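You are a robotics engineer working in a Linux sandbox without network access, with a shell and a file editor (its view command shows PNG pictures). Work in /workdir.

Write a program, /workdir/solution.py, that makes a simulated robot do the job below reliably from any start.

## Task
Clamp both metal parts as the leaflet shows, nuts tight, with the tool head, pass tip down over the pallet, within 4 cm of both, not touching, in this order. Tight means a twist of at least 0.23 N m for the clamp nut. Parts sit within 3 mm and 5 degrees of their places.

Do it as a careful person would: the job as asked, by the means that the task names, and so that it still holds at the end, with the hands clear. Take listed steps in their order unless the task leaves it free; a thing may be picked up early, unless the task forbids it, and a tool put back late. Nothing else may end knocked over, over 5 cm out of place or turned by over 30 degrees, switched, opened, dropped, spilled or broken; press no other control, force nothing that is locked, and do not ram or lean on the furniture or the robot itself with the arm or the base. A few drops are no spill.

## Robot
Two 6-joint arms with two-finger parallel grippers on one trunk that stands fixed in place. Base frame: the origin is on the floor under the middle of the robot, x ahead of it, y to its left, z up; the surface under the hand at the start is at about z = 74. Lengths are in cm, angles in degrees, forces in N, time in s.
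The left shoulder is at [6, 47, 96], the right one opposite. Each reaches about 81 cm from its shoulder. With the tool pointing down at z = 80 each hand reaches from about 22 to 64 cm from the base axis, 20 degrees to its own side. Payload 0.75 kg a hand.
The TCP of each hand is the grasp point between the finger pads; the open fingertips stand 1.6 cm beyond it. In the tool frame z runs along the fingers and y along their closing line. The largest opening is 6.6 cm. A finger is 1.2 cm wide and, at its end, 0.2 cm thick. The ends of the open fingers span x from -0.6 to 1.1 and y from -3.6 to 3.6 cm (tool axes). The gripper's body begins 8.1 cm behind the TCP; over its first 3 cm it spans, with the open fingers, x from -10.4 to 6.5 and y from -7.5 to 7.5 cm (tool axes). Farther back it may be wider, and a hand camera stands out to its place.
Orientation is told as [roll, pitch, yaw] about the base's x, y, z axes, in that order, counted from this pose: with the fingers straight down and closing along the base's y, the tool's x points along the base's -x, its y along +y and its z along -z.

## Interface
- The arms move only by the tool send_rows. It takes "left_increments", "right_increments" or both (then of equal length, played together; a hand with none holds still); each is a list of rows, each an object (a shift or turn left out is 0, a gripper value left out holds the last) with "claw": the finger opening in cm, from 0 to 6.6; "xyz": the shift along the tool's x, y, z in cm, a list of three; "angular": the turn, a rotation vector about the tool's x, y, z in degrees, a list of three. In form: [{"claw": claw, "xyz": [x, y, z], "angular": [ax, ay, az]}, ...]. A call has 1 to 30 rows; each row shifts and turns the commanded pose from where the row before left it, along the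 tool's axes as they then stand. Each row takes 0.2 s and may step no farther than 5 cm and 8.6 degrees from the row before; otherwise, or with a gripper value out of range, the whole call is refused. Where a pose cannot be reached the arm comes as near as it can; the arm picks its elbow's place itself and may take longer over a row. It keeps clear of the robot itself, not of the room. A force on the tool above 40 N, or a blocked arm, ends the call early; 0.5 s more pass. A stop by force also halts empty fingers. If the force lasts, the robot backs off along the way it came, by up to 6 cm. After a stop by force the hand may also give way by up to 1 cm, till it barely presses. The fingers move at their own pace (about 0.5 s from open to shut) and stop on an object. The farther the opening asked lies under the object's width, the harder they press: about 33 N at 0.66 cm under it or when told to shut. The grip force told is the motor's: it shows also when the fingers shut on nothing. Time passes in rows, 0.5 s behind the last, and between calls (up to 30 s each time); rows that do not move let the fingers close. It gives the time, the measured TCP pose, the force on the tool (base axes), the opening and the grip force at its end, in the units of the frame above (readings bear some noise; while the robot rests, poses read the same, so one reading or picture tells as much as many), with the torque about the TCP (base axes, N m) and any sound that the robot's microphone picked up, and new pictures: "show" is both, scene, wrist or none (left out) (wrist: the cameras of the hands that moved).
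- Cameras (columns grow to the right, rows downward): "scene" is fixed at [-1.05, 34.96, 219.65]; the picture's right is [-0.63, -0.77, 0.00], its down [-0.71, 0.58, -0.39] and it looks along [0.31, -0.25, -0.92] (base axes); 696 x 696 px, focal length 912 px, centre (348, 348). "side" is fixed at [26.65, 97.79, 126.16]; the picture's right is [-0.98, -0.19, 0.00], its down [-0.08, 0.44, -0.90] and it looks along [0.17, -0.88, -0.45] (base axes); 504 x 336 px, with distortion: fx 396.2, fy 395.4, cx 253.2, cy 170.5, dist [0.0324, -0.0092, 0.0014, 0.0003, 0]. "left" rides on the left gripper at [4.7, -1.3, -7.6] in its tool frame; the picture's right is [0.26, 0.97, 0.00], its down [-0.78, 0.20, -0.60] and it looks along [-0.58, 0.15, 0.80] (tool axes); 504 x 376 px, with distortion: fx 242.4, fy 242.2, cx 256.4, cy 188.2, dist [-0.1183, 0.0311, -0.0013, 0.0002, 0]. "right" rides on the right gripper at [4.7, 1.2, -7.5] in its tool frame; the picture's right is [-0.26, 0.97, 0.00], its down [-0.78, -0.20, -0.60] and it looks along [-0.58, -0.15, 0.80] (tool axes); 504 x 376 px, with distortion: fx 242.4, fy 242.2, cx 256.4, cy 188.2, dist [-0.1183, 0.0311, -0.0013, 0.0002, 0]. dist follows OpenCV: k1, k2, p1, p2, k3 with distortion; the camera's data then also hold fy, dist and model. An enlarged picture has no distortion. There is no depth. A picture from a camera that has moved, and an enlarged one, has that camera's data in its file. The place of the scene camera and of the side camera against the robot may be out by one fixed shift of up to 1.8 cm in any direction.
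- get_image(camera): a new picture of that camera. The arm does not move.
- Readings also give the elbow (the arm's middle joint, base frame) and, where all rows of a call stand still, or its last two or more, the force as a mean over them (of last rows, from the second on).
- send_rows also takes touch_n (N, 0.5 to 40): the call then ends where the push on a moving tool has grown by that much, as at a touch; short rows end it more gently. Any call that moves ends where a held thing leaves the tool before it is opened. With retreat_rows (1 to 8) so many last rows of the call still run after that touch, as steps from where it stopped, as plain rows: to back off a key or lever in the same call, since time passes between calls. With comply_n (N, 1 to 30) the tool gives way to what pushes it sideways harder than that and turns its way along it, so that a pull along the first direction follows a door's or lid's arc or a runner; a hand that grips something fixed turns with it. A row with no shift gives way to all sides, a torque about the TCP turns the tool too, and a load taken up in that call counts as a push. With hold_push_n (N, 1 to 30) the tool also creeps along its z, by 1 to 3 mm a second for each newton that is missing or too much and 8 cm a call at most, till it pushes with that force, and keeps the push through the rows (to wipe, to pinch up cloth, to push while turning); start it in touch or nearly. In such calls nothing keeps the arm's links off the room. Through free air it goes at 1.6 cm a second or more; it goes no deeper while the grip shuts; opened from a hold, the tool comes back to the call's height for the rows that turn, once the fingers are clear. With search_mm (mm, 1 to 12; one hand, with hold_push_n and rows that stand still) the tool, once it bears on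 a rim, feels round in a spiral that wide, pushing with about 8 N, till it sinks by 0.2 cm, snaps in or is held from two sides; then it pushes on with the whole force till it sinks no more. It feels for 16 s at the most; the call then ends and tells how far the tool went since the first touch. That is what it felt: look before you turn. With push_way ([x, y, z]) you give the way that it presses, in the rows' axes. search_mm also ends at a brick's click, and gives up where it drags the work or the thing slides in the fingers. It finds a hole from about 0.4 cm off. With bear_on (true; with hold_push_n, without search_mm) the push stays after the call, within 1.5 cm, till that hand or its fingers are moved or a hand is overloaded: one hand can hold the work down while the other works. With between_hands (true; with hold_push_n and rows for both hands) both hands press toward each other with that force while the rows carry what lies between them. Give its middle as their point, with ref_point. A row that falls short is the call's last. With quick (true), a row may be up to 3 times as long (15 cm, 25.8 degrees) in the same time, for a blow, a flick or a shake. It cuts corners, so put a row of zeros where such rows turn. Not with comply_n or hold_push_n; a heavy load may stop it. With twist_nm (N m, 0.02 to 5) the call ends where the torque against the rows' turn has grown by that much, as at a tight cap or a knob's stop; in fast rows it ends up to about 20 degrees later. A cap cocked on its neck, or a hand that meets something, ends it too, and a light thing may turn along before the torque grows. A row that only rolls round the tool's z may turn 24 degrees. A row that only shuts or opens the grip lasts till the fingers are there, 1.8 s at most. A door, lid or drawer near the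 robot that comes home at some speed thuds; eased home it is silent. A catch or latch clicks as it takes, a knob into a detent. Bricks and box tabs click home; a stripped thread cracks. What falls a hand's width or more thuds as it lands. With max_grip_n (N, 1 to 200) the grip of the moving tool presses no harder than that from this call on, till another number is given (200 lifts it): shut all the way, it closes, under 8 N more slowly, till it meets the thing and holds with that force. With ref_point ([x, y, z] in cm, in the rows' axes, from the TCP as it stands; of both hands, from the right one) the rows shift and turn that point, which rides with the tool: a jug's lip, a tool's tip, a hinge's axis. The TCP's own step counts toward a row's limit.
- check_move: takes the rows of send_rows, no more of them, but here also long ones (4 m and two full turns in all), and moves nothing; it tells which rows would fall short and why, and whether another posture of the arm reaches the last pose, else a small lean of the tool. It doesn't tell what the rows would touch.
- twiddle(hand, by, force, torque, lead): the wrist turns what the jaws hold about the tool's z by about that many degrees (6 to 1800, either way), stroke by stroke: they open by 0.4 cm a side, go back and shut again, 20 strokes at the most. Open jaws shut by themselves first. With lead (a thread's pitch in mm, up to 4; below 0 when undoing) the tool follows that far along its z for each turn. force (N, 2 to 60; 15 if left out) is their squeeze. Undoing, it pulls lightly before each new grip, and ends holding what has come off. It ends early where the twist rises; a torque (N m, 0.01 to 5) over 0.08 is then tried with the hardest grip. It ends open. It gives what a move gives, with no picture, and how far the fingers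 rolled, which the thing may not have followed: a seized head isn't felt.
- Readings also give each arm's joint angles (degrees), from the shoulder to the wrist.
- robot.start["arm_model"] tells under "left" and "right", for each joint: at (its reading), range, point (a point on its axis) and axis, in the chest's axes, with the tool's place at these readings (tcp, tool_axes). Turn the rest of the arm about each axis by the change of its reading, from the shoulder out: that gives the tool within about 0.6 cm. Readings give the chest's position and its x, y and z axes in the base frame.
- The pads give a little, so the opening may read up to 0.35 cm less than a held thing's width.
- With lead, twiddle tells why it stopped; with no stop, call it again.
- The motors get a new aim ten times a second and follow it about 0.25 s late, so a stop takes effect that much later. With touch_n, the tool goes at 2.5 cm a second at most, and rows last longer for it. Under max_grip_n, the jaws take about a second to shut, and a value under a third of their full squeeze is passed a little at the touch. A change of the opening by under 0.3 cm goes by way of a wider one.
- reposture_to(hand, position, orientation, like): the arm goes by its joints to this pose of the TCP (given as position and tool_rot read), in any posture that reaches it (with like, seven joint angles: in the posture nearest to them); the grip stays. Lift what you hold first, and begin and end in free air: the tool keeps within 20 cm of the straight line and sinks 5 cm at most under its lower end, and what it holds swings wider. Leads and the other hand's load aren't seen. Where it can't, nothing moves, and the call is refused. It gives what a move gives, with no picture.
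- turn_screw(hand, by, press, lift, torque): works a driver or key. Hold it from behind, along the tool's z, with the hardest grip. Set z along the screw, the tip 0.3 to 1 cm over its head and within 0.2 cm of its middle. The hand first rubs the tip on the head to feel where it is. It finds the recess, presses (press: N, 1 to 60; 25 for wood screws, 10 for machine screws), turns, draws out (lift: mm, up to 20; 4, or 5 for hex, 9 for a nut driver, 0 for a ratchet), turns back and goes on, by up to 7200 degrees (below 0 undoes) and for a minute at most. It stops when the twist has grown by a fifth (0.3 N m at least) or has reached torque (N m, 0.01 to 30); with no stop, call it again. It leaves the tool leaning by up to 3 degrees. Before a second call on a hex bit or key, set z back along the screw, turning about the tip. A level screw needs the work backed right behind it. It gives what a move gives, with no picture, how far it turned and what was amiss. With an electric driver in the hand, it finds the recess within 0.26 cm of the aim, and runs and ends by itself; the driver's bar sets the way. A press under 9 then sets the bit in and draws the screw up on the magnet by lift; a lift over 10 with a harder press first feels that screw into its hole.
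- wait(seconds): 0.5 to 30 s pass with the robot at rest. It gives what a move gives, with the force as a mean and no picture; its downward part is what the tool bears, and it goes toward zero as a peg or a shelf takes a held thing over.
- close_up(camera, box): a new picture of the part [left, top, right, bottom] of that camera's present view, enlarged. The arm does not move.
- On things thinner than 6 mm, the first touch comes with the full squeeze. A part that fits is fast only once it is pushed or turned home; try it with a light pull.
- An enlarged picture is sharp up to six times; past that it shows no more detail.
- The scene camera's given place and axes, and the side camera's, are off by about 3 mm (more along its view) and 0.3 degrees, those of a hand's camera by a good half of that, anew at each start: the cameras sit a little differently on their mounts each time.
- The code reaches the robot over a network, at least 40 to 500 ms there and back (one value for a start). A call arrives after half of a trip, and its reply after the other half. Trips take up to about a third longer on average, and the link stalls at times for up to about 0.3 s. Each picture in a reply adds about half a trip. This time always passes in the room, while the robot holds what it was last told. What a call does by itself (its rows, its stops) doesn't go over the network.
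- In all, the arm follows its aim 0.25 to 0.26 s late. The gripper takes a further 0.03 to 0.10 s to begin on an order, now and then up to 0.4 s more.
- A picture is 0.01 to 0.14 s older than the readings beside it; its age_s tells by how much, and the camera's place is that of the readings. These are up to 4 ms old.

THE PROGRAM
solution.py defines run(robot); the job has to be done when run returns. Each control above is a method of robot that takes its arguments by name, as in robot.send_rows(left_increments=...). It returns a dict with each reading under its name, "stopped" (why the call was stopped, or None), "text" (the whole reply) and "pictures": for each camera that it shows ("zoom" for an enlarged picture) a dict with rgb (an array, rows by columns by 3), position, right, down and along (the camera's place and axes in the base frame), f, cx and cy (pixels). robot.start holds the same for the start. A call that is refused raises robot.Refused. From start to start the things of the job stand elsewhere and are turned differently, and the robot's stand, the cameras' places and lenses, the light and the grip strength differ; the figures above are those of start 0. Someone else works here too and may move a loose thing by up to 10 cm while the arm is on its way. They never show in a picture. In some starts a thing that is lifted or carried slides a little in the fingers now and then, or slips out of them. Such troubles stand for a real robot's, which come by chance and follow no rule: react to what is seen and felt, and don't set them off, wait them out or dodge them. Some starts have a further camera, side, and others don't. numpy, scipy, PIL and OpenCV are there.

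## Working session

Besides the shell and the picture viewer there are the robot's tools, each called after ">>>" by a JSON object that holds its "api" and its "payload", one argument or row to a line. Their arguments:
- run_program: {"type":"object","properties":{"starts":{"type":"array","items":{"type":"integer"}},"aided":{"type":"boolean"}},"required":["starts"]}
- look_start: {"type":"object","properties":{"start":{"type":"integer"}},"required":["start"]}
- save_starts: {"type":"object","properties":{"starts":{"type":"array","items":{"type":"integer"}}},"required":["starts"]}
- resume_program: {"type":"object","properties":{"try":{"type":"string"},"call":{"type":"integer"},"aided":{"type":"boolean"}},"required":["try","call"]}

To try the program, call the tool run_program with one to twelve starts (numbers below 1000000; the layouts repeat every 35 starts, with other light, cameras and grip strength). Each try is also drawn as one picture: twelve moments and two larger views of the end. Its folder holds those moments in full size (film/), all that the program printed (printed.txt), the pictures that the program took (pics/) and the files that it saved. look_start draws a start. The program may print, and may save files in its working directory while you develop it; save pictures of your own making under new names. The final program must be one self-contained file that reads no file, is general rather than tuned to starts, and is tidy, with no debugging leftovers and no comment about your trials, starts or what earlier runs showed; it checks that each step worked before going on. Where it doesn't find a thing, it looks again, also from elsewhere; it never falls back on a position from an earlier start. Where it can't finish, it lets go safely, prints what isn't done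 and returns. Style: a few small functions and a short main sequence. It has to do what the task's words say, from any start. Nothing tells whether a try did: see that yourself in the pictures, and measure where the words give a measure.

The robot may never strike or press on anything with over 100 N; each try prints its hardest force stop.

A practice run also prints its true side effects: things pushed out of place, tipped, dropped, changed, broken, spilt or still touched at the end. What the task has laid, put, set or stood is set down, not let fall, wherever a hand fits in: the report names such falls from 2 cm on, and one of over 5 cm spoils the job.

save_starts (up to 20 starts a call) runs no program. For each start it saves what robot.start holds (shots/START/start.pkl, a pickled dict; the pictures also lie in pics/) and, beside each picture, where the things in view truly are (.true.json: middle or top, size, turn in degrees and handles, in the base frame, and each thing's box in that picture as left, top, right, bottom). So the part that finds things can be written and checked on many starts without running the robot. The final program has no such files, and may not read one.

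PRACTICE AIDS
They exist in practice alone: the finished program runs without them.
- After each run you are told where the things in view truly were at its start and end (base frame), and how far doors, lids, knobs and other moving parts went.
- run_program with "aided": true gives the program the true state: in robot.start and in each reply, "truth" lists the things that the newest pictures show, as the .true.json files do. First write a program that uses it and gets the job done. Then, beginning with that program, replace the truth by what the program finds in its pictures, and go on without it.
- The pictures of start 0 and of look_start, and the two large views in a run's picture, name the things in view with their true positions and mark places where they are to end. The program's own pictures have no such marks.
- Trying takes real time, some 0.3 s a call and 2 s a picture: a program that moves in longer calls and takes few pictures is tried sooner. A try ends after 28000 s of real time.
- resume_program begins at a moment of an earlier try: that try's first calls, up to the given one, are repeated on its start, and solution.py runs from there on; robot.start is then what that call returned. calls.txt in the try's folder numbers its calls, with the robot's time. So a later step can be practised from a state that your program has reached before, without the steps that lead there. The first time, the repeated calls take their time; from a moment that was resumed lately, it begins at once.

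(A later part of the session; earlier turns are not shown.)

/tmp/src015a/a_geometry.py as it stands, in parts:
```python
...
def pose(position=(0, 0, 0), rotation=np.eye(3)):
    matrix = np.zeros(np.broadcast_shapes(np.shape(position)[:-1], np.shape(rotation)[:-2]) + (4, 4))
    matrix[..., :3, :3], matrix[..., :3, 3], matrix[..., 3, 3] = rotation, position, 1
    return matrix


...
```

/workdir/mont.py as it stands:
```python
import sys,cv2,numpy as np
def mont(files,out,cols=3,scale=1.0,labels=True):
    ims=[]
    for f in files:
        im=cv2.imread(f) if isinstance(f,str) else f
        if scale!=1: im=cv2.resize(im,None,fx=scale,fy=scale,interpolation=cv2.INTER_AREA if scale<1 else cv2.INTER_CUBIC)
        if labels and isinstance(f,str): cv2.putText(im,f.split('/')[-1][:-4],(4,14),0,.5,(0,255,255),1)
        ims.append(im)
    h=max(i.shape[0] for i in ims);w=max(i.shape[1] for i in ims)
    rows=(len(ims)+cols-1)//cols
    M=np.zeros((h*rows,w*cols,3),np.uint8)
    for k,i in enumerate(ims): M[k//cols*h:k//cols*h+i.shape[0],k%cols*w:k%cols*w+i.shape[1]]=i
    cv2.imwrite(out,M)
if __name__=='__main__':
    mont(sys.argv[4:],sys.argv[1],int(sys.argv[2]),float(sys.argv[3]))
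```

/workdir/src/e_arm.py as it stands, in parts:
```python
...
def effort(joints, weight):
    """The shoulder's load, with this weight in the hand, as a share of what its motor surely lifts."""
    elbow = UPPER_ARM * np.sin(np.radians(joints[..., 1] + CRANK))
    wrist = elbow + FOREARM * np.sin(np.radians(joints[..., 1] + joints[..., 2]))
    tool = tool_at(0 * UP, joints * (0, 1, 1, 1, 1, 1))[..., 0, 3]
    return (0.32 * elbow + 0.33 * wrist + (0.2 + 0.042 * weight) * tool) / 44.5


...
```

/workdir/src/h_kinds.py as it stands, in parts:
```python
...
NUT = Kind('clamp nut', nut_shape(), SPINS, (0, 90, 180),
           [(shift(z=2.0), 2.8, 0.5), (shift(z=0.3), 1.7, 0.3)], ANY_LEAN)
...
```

```bash
cd /workdir
cat > /tmp/show.sh <<'E'
#!/bin/bash
# show.sh run from-pattern [n]
awk "/$2/{f=1} f" runs/$1/log.txt | grep "PLAN\|TROUB\|FACE\|down\|deck\|rival\|SEATED\|gripped\|TWIST\|STOP\|UNSEEN\|DRAW\|TIP\|HOME\|NUT \|FAIL\|MISSED\|LOOSE\|MOVED" | grep -v "torque" | sed 's/stopped in row//; s/the commanded pose.*\[/[/' | cut -c1-${W:-135} | head -${3:-40}
E
chmod +x /tmp/show.sh; for s in 20 29; do echo == $s; /tmp/show.sh 016_start$s "PLAN tool" 26; done
```

```text
== 20
[965 1406s] PLAN tool head [ 49.62 -23.31  76.94] 0.94 47.97 right 48.69 [ 33.65 -16.32  76.30]
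[975 1421s] gripped 4.74 4.60 23.10
[977 1423s] held tool head 0.53 0.31 102 [-0.15 -0.00  0.27] [0.59 2.49 0.29] LOOSE #298
[984 1458s] held tool head 0.60 0.51 102 [ 0.03 -0.00  0.05] [1.35 1.30 0.64] LOOSE #299
[985 1460s] STOP right out of reach [28.82 -7.65 79.98]
[986 1464s] TROUBLE the right hand is stopped
[989 1473s] STOP right out of reach [ 28.81 -11.73  80.47]
[990 1477s] TROUBLE aside the right hand is stopped
[992 1482s] TROUBLE aside the tool head has slid too far in the hand
[992 1482s] TROUBLE aside the tool head lies badly in the hand
[1015 1520s] PLAN tool head [ 30.86 -16.04  76.07] 0.81 8.58 right 8.91 [ 30.00 -11.80  76.30]
[1023 1532s] gripped 4.50 4.60 23.30
[1034 1549s] down [ 0.04  0.23 -0.25] [ 0.42 -0.17 -0.27]
[1038 1553s] PLAN tool head [30.18 -3.91 76.35] 0.81 5.17 left 31.65 None
[1047 1571s] gripped 4.50 4.60 22.60
[1049 1573s] held tool head 0.67 0.58 143 [-0.03  0.04 -0.13] [-0.17  1.69 -0.34] LOOSE #311
[1055 1584s] held tool head 0.66 0.60 138 [ 0.10 -0.05 -0.05] [0.03 1.22 0.09] LOOSE #314
[1063 1590s] TIP [-0.06 -0.14  0.12] 0.29
[1081 1608s] TIP [0.02 0.13 0.12] 0.21
[1085 1618s] held tool head 0.65 0.57 139 [-0.13  0.03 -0.07] [-0.06 -1.80 -0.17] LOOSE #327
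[1091 1624s] down [ 0.08 -0.16  0.24] [-0.60 -0.52  0.51]
[1095 1628s] HOME [-22.04   4.72   0.42] 161.48
[1095 1628s] PLAN tool head [29.76 -4.37 76.36] 0.81 inf left 88.30 None
[1095 1628s] TROUBLE no hand gets at the tool head
[1099 1639s] PLAN tool head [30.10 -4.10 76.27] 1.02 inf left 90.28 None
[1099 1639s] TROUBLE no hand gets at the tool head
== 29
[1275 1988s] PLAN tool head [ 48.88 -23.34  77.09] 0.96 20.17 right 42.78 [ 33.00 -11.30  76.30]
[1286 2012s] gripped 4.57 4.60 33.00
[1288 2014s] held tool head 0.64 0.27 195 [ 0.09 -0.03  0.02] [ 2.10 -0.29 -4.04] LOOSE #425
[1291 2026s] held tool head 0.65 0.59 208 [-0.06  0.03 -0.10] [ 0.22 -2.15 -0.30] LOOSE #426
[1297 2033s] down [ 0.02  0.22 -0.08] [ 0.30 -0.69  0.16]
[1301 2037s] PLAN tool head [31.75 -3.78 76.30] 0.96 5.91 left 30.30 None
[1311 2055s] gripped 4.46 4.60 33.00
[1313 2058s] held tool head 0.71 0.57 138 [-0.23  0.03  0.06] [-0.08  0.83 -0.21] LOOSE #431
[1329 2076s] TIP [ 0.08 -0.06  0.16] 0.26
[1343 2092s] TIP [-0.01  0.10  0.04] 0.19
[1348 2102s] held tool head 0.65 0.40 136 [ 0.18 -0.07  0.26] [0.24 0.22 0.50] LOOSE #446
[1354 2109s] down [ 0.19 -0.14  0.14] [-0.79 -0.42  0.75]
[1358 2113s] HOME [-10.96  16.30  -2.40] 54.34
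[1358 2113s] PLAN tool head [32.09 -4.11 76.05] 0.96 inf left 100.50 None
[1358 2113s] TROUBLE no hand gets at the tool head
[1361 2124s] PLAN tool head [31.95 -4.48 76.04] 0.86 inf left 100.99 None
[1361 2124s] TROUBLE no hand gets at the tool head
[1365 2127s] PLAN tool head [ 31.87 -15.75  76.47] 0.07 inf left 103.56 None
[1365 2127s] TROUBLE no hand gets at the tool head
[1367 2133s] PLAN tool head [31.90 -4.47 76.09] 0.92 inf left 98.01 None
[1367 2133s] TROUBLE no hand gets at the tool head
[1369 2137s] PLAN tool head [31.95 -4.51 76.07] 0.76 inf left 99.16 None
[1369 2137s] TROUBLE no hand gets at the tool head
[1372 2140s] PLAN tool head [31.96 -4.50 76.08] 0.76 inf left 98.67 None
[1372 2140s] TROUBLE no hand gets at the tool head
[1374 2144s] PLAN tool head [31.95 -4.47 76.05] 0.85 inf left 101.20 None
```

```bash
cd /workdir; grep -H HOME runs/016_*/log.txt | cut -c10-100; echo == 24; /tmp/show.sh 016_start24 "PLAN tread" 22; echo == 26; /tmp/show.sh 016_start26 "PLAN tread" 5;  echo == 28; /tmp/show.sh 016_start28 "PLAN short" 50 | tail -n +4 | head -30
```

```text
start20/log.txt:[1095 1628s] HOME [-22.04   4.72   0.42] 161.48
start21/log.txt:[1098 1588s] HOME [  2.58 -34.88   0.45] 10.84
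start22/log.txt:[1231 2129s] HOME [-21.02  25.93  -0.52] 32.90
start23/log.txt:[1050 1564s] HOME [-10.22   2.19  -0.24] 125.74
start25/log.txt:[1219 1945s] HOME [-0.17 -0.25 -1.60] 13.08
start29/log.txt:[1358 2113s] HOME [-10.96  16.30  -2.40] 54.34
start30/log.txt:[1007 1579s] HOME [-17.85  34.62  -0.32] 149.92
start31/log.txt:[1306 1783s] HOME [ 0.90 39.72 -2.55] 92.60
== 24
[226 343s] PLAN tread insert [42.32 39.79 76.45] 0.71 11.47 left 4.31 [31.50  5.00 74.00]
[235 360s] gripped 5.37 5.40 33.10
[246 375s] down [ 0.08 -0.17 -0.15] [-0.51 -0.62 -0.22]
[250 380s] PLAN tread insert [31.57  4.87 75.90] 0.71 8.20 right 30.24 None
[260 402s] gripped 5.37 5.40 32.90
[266 415s] UNSEEN wide
[268 418s] UNSEEN wide
[270 421s] UNSEEN wide
[271 427s] TROUBLE the pallet is not to be seen
[271 427s] TROUBLE aside the right arm does not lift its load
[271 427s] TROUBLE aside the right arm does not lift its load
[271 427s] TROUBLE aside the right arm does not lift its load
[271 427s] FAILED the right arm does not lift its load
== 26
[281 403s] PLAN tread insert [48.74 33.16 76.67] 0.64 inf left 52.64 None
[281 403s] TROUBLE no hand gets at the tread insert
[287 415s] PLAN tread insert [48.84 33.30 76.68] 0.73 inf left 52.48 None
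[287 415s] TROUBLE no hand gets at the tread insert
[290 418s] PLAN tread insert [48.86 33.29 76.68] 0.71 inf left 52.58 None
== 28
[515 660s] PLAN long strap [59.35 -6.35 74.65] 0.62 21.91 right 22.81 None
[532 721s] gripped 0.00 2.40 18.10
[533 722s] TROUBLE the fingers missed the long strap
[538 735s] PLAN long strap [60.57 -5.38 74.67] 0.56 inf left 53.29 None
[538 735s] TROUBLE no hand gets at the long strap
[541 738s] PLAN long strap [60.53 -5.43 74.70] 0.62 inf left 52.37 None
[541 738s] TROUBLE no hand gets at the long strap
[544 740s] PLAN long strap [60.56 -5.41 74.69] 0.60 inf left 52.94 None
[544 740s] TROUBLE no hand gets at the long strap
[547 743s] PLAN long strap [60.56 -5.40 74.69] 0.66 inf left 52.65 None
[547 743s] TROUBLE no hand gets at the long strap
[550 746s] PLAN long strap [60.56 -5.41 74.69] 0.63 inf left 52.69 None
[550 746s] TROUBLE no hand gets at the long strap
[553 748s] PLAN long strap [60.55 -5.42 74.72] 0.62 inf left 52.64 None
[553 748s] TROUBLE no hand gets at the long strap
[556 751s] PLAN long strap [60.53 -5.43 74.69] 0.67 inf left 52.69 None
[556 751s] TROUBLE no hand gets at the long strap
[559 753s] PLAN long strap [60.57 -5.41 74.69] 0.57 inf left 53.29 None
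[559 753s] TROUBLE no hand gets at the long strap
[562 756s] PLAN long strap [60.58 -5.41 74.68] 0.60 inf left 53.00 None
[562 756s] TROUBLE no hand gets at the long strap
[565 758s] PLAN long strap [60.55 -5.41 74.72] 0.61 inf left 52.53 None
[565 758s] TROUBLE no hand gets at the long strap
[568 761s] PLAN long strap [60.55 -5.41 74.70] 0.65 inf left 52.60 None
[568 761s] TROUBLE no hand gets at the long strap
[571 764s] PLAN long strap [60.55 -5.44 74.71] 0.64 inf left 52.58 None
[571 764s] TROUBLE no hand gets at the long strap
[574 767s] PLAN long strap [60.54 -5.42 74.70] 0.65 inf left 52.79 None
[574 767s] TROUBLE no hand gets at the long strap
[577 770s] PLAN long strap [60.54 -5.42 74.67] 0.68 inf left 52.76 None
```

```bash
cd /workdir; grep STOCK runs/016_start27/log.txt | fold -w 200; grep -n "blob \[ *6[1-5]\.[0-9]* -4[2-7]\|survey \[ *\(5[0-9]\|6[0-9]\|7[0-9]\)\.[0-9]* -[345]" runs/016_start27/log.txt | cut -c1-150 | head -20; /tmp/show.sh 016_start27 "PLAN clamp" 20
```

```text
[205 316s] STOCK heel post[30.1  9.5 75.3]/0/0.84 long strap[33.1 -6.3 74.7]/5/0.60 clamp nut[ 58.3 -21.3  75.3]/180/0.63 long strap[ 51.2 -28.5  75.5]/1/0.71 short strap[ 29.  -18.6  74.7]/2/0.58 cla
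mp nut[ 33.1 -49.7  75.4]/0/0.62 tool head[ 63.4 -42.2  76.3]/84/0.79 heel post[54.6  7.  75.3]/0/0.58 dowel pin[52.6 30.9 76.1]/0/0.76 dowel pin[47.6 24.3 76.1]/0/0.77 hub blank[61.3 33.7 76.4]/7/0.4
8 tread insert[40.3 38.7 76.6]/8/0.67
41:[73 126s] survey [ 57.00 -38.00  74.00] 0.79 #39
42:[75 130s] survey [ 68.00 -38.00  74.00]  #40
44:[78 134s] survey [ 68.00 -54.00  74.00] 0.03 #42
47:[81 140s] survey [ 57.00 -54.00  74.00] 0.31 #45
125:[195 298s] survey [ 60.50 -45.00  74.00] 0.73 #123
126:[197 302s] survey [ 71.50 -45.00  74.00] 0.58 #124
727:[1018 1698s] survey [ 57.00 -38.00  74.00] 0.78 #345
728:[1020 1702s] survey [ 68.00 -38.00  74.00]  #346
729:[1022 1705s] survey [ 68.00 -54.00  74.00]  #347
731:[1025 1709s] survey [ 57.00 -54.00  74.00] 0.35 #349
752:[1062 1766s] survey [ 63.35 -45.36  74.00] 0.91 #368
753:[1064 1771s] survey [ 63.35 -34.36  74.00] 0.04 #369
754:[1065 1771s] blob [ 64.06 -42.27  74.00] 7.72 #370
755:[1067 1777s] survey [ 63.35 -56.36  74.00] 0.53 #371
756:[1069 1783s] survey [ 73.35 -45.36  74.00] 0.05 #372
757:[1071 1792s] survey [ 53.35 -45.36  74.00] 0.96 #373
766:[1089 1821s] survey [ 57.00 -38.00  74.00] 0.75 #382
767:[1091 1826s] survey [ 68.00 -38.00  74.00]  #383
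768:[1093 1828s] survey [ 68.00 -54.00  74.00]  #384
770:[1096 1832s] survey [ 57.00 -54.00  74.00] 0.35 #386
[646 974s] PLAN clamp nut [ 33.13 -49.68  75.43] 0.62 3.03 right 0.07 [31.50  0.00 74.00]
[648 983s] rival 0.48 clamp nut 0.53 [-0.24  0.52  0.10] 1.00
[654 993s] gripped 2.66 2.80 33.00
[664 1010s] down [0.05 0.14 0.11] [ 0.15 -0.09  0.12]
[668 1015s] rival 0.54 clamp nut 0.53 [ 0.06 -0.02  0.01] 1.00
[668 1015s] PLAN clamp nut [31.58  0.08 75.29] 0.62 0.01 left 0.85 None
[671 1031s] rival 0.53 clamp nut 0.52 [ 0.08  0.09 -0.00] 1.00
[677 1041s] gripped 2.63 2.80 33.50
[699 1066s] held clamp nut 0.52 0.19 99 [ 0.38 -0.03 -0.32] [ 1.11  1.20 -0.06] LOOSE #302
[704 1072s] SEATED clamp nut 0.53 [-0.04 -0.01  0.03] [0.60 1.11 0.03]
[838 1352s] TWIST 0.43
[843 1357s] NUT 0.54 [-0.06  0.01  0.09] #310
[843 1357s] PLAN clamp nut [ 58.28 -21.32  75.33] 0.63 16.63 right 45.44 [ 28.50 -16.73  75.39]
[846 1370s] rival 0.56 clamp nut 0.56 [-0.69  1.15 -0.00] -1.00
[846 1370s] PLAN clamp nut [ 57.72 -20.03  75.33] 0.63 15.22 right 52.83 [ 28.50 -19.27  75.39]
[854 1384s] gripped 1.51 1.70 33.40
[873 1413s] down [-0.01  0.05 -0.66] [ 0.42 -0.26  0.34]
[877 1418s] rival 0.54 clamp nut 0.56 [-0.04 -0.06 -0.14] 0.29
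[877 1418s] PLAN clamp nut [ 28.41 -18.01  75.26] 0.63 3.16 right 43.07 None
[879 1429s] PLAN clamp nut [ 30.19 -18.30  75.23] 0.63 2.92 right 40.18 None
```

```bash
cd /workdir; D=runs/016_start27/dbg; grep -A14 "^\[263 \|^\[264 " runs/016_start24/log.txt | grep " pallet\|held" | cut -c1-140; N=$(grep -B1 "UNSEEN" runs/016_start24/log.txt | grep -o "#[0-9]*" | tr -d '#' | awk '{printf "runs/016_start24/dbg/%03d.jpg ",$1}'); M=$(grep -A6 "^\[515 660s\] PLAN" runs/016_start28/log.txt | grep -o "#[0-9]*" | tr -d '#' | awk '{printf "runs/016_start28/dbg/%03d.jpg ",$1}'); grep -A8 "^\[515 660s\] PLAN" runs/016_start28/log.txt | cut -c1-140; python3 mont.py view/a.png 4 0.65 $D/039.jpg $D/123.jpg $D/368.jpg $D/370.jpg $N $M
```

```text
[515 660s] PLAN long strap [59.35 -6.35 74.65] 0.62 21.91 right 22.81 None
[523 702s] thing long strap 0.70 186 [ 0.02  0.23 -0.03] [ 2.85 -0.21  1.11] #226
[523 702s] thing long strap 0.54 183 [ 0.72 -0.63 -0.12] [ 0.58 -2.02 -0.08] #227
[526 710s] thing long strap 0.67 168 [ 0.02 -0.06  0.02] [-0.58 -0.38 -0.24] #228
[531 720s] settled [ 0.03 -0.06  0.28] [0.61 0.06 0.06] TOUCH
[532 721s] gripped 0.00 2.40 18.10
[533 722s] TROUBLE the fingers missed the long strap
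[537 735s] survey [59.39 -6.20 74.00]  #229
[538 735s] blob [60.10 -5.75 74.00] 3.51 long strap [60.57 -5.38 74.67] 0.56 #230
```

View /workdir/view/a.png

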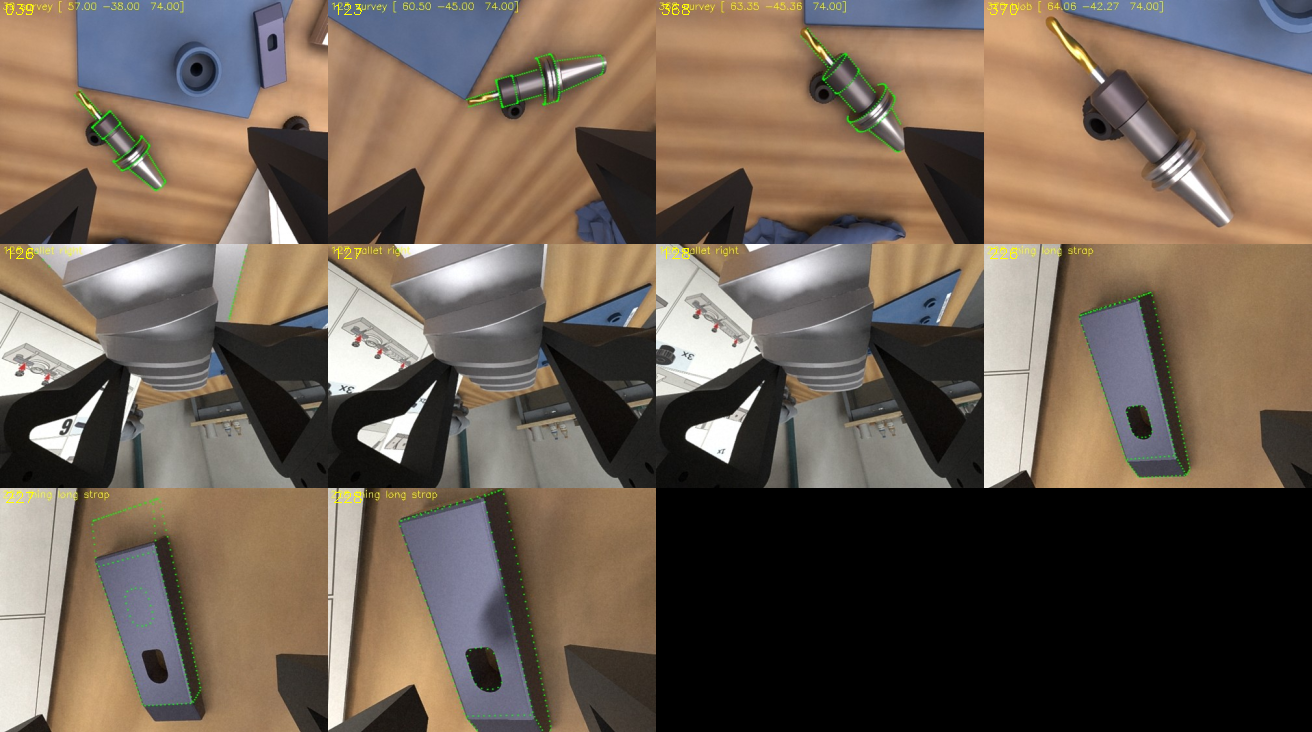

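>>> {"api": "save_starts", "payload": {
  "starts": [20,21,22,23,24,25,26,27,28,29,30,31]
}}

```text
shots/20: start.pkl, pics/000_scene.true.json, pics/000_right.true.json, pics/000_left.true.json, pics/000_side.true.json
shots/21: start.pkl, pics/000_scene.true.json, pics/000_right.true.json, pics/000_left.true.json, pics/000_side.true.json
shots/22: start.pkl, pics/000_scene.true.json, pics/000_right.true.json, pics/000_left.true.json, pics/000_side.true.json
shots/23: start.pkl, pics/000_scene.true.json, pics/000_right.true.json, pics/000_left.true.json, pics/000_side.true.json
shots/24: start.pkl, pics/000_scene.true.json, pics/000_right.true.json, pics/000_left.true.json, pics/000_side.true.json
shots/25: start.pkl, pics/000_scene.true.json, pics/000_right.true.json, pics/000_left.true.json, pics/000_side.true.json
shots/26: start.pkl, pics/000_scene.true.json, pics/000_right.true.json, pics/000_left.true.json, pics/000_side.true.json
shots/27: start.pkl, pics/000_scene.true.json, pics/000_right.true.json, pics/000_left.true.json, pics/000_side.true.json
shots/28: start.pkl, pics/000_scene.true.json, pics/000_right.true.json, pics/000_left.true.json, pics/000_side.true.json
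shots/29: start.pkl, pics/000_scene.true.json, pics/000_right.true.json, pics/000_left.true.json, pics/000_side.true.json
shots/30: start.pkl, pics/000_scene.true.json, pics/000_right.true.json, pics/000_left.true.json, pics/000_side.true.json
shots/31: start.pkl, pics/000_scene.true.json, pics/000_right.true.json, pics/000_left.true.json, pics/000_side.true.json
```

```bash
cd /workdir
for s in 20 21 22 23 25 26 27 29 30 31; do echo == $s; grep "TROUB\|STOP\|UNSEEN\|DRAW\|MISSED\|MOVED\|turning\|TWIST" runs/016_start$s/log.txt | grep -v "torque\|no hand gets" | sed 's/stopped in row//; s/the commanded pose.*\[/[/; s/^\[\([0-9]*\) [0-9]*s\]/\1/; s/turning \([a-z]*\) \([0-9.]*\).*/lean \2/; s/DRAW IN.*\] /DRAW /' | cut -c1-75 | tr '\n' ';' | cut -c1-900; echo; done
```

```text
== 20
581 lean 0.00;662 TWIST 0.37;705 lean 3.00;764 TROUBLE the hand does not get at a clamp nut;769 lean 3.00;836 TWIST 0.28;877 lean 0.00;960 TWIST 0.31;985 STOP right out of reach [28.82 -7.65 79.98];986 TROUBLE the right hand is stopped;989 STOP right out of reach [ 28.81 -11.73  80.47];990 TROUBLE aside the right hand is stopped;992 TROUBLE aside the tool head has slid too far in the hand;992 TROUBLE aside the tool head lies badly in the hand;

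== 21
637 lean 0.00;721 TWIST 0.38;769 lean 0.00;850 TWIST 0.42;903 lean 0.00;1003 TWIST 0.37;1019 DRAW 1.11 0.98;1082 DRAW 1.15 0.97;

== 22
220 MISSED;221 TROUBLE the dowel pin lies badly in the hand;223 TROUBLE aside the dowel pin lies badly in the hand;223 TROUBLE aside the dowel pin lies badly in the hand;223 TROUBLE aside the dowel pin lies badly in the hand;611 MISSED;612 TROUBLE the long strap lies badly in the hand;728 lean 0.00;826 TWIST 0.38;880 lean 10.50;996 TWIST 0.32;1039 lean 3.00;1142 TWIST 0.35;

== 23
601 lean 0.00;683 TWIST 0.39;729 lean 0.00;811 TWIST 0.39;855 lean 3.00;956 TWIST 0.40;975 DRAW 1.04 0.97;

== 25
504 TROUBLE the hand does not get at the short strap;677 lean 0.00;806 TWIST 0.38;848 lean 0.00;963 TWIST 0.38;1005 UNSEEN wide;1011 UNSEEN;1015 UNSEEN;1031 lean 0.00;1154 TWIST 0.30;1161 TROUBLE the tool head is not where it was;1203 DRAW 1.03 0.96;

== 26
176 TROUBLE the hand does not get at the dowel pin;

== 27
342 STOP left  7 (left hand): the held thing left the tool; [61.66 33.74 82;343 TROUBLE the left hand is stopped;704 lean 0.00;838 TWIST 0.43;919 lean 0.00;995 TWIST 0.44;

== 29
339 TROUBLE the heel post is not where it was;356 STOP left  8 (left hand): the held thing left the tool; [60.74 22.48 86;356 TROUBLE the load slipped out;818 lean 3.00;912 TWIST 0.36;978 lean 6.00;1058 TROUBLE the hand does not get at a clamp nut;1063 lean 6.00;1112 TWIST 0.42;1178 lean 0.00;1270 TWIST 0.42;

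== 30
577 lean 0.00;662 TWIST 0.31;701 lean 4.50;793 TWIST 0.32;839 lean 0.00;915 TWIST 0.35;

== 31
446 MISSED;481 MISSED;514 MISSED;547 MISSED;548 TROUBLE the heel post does not go in;722 TROUBLE the hand does not get at the long strap;849 lean 0.00;932 TWIST 0.36;977 lean 6.00;1087 TWIST 0.29;1129 lean 0.00;1204 TWIST 0.36;1211 TROUBLE the tool head is not where it was;1216 TROUBLE the tool head is not where it was;
```

```bash
cd /workdir; wc -l src/*; ls runs | tail -20
```

```text
   111 src/a_geometry.py
    78 src/a_z_note.py
    78 src/b_shape.py
   124 src/c_models.py
   239 src/d_view.py
   299 src/e_arm.py
   260 src/f_bench.py
   120 src/g_pallet.py
   146 src/h_kinds.py
   131 src/i_plan.py
   288 src/j_survey.py
   448 src/k_handle.py
   100 src/m_job.py
    14 src/z_main.py
  2436 total
016_start21
016_start22
016_start23
016_start24
016_start25
016_start26
016_start27
016_start28
016_start29
016_start30
016_start31
999_start10
999_start15
999_start17
999_start19
999_start2
999_start5
999_start6
999_start7
999_start9
```

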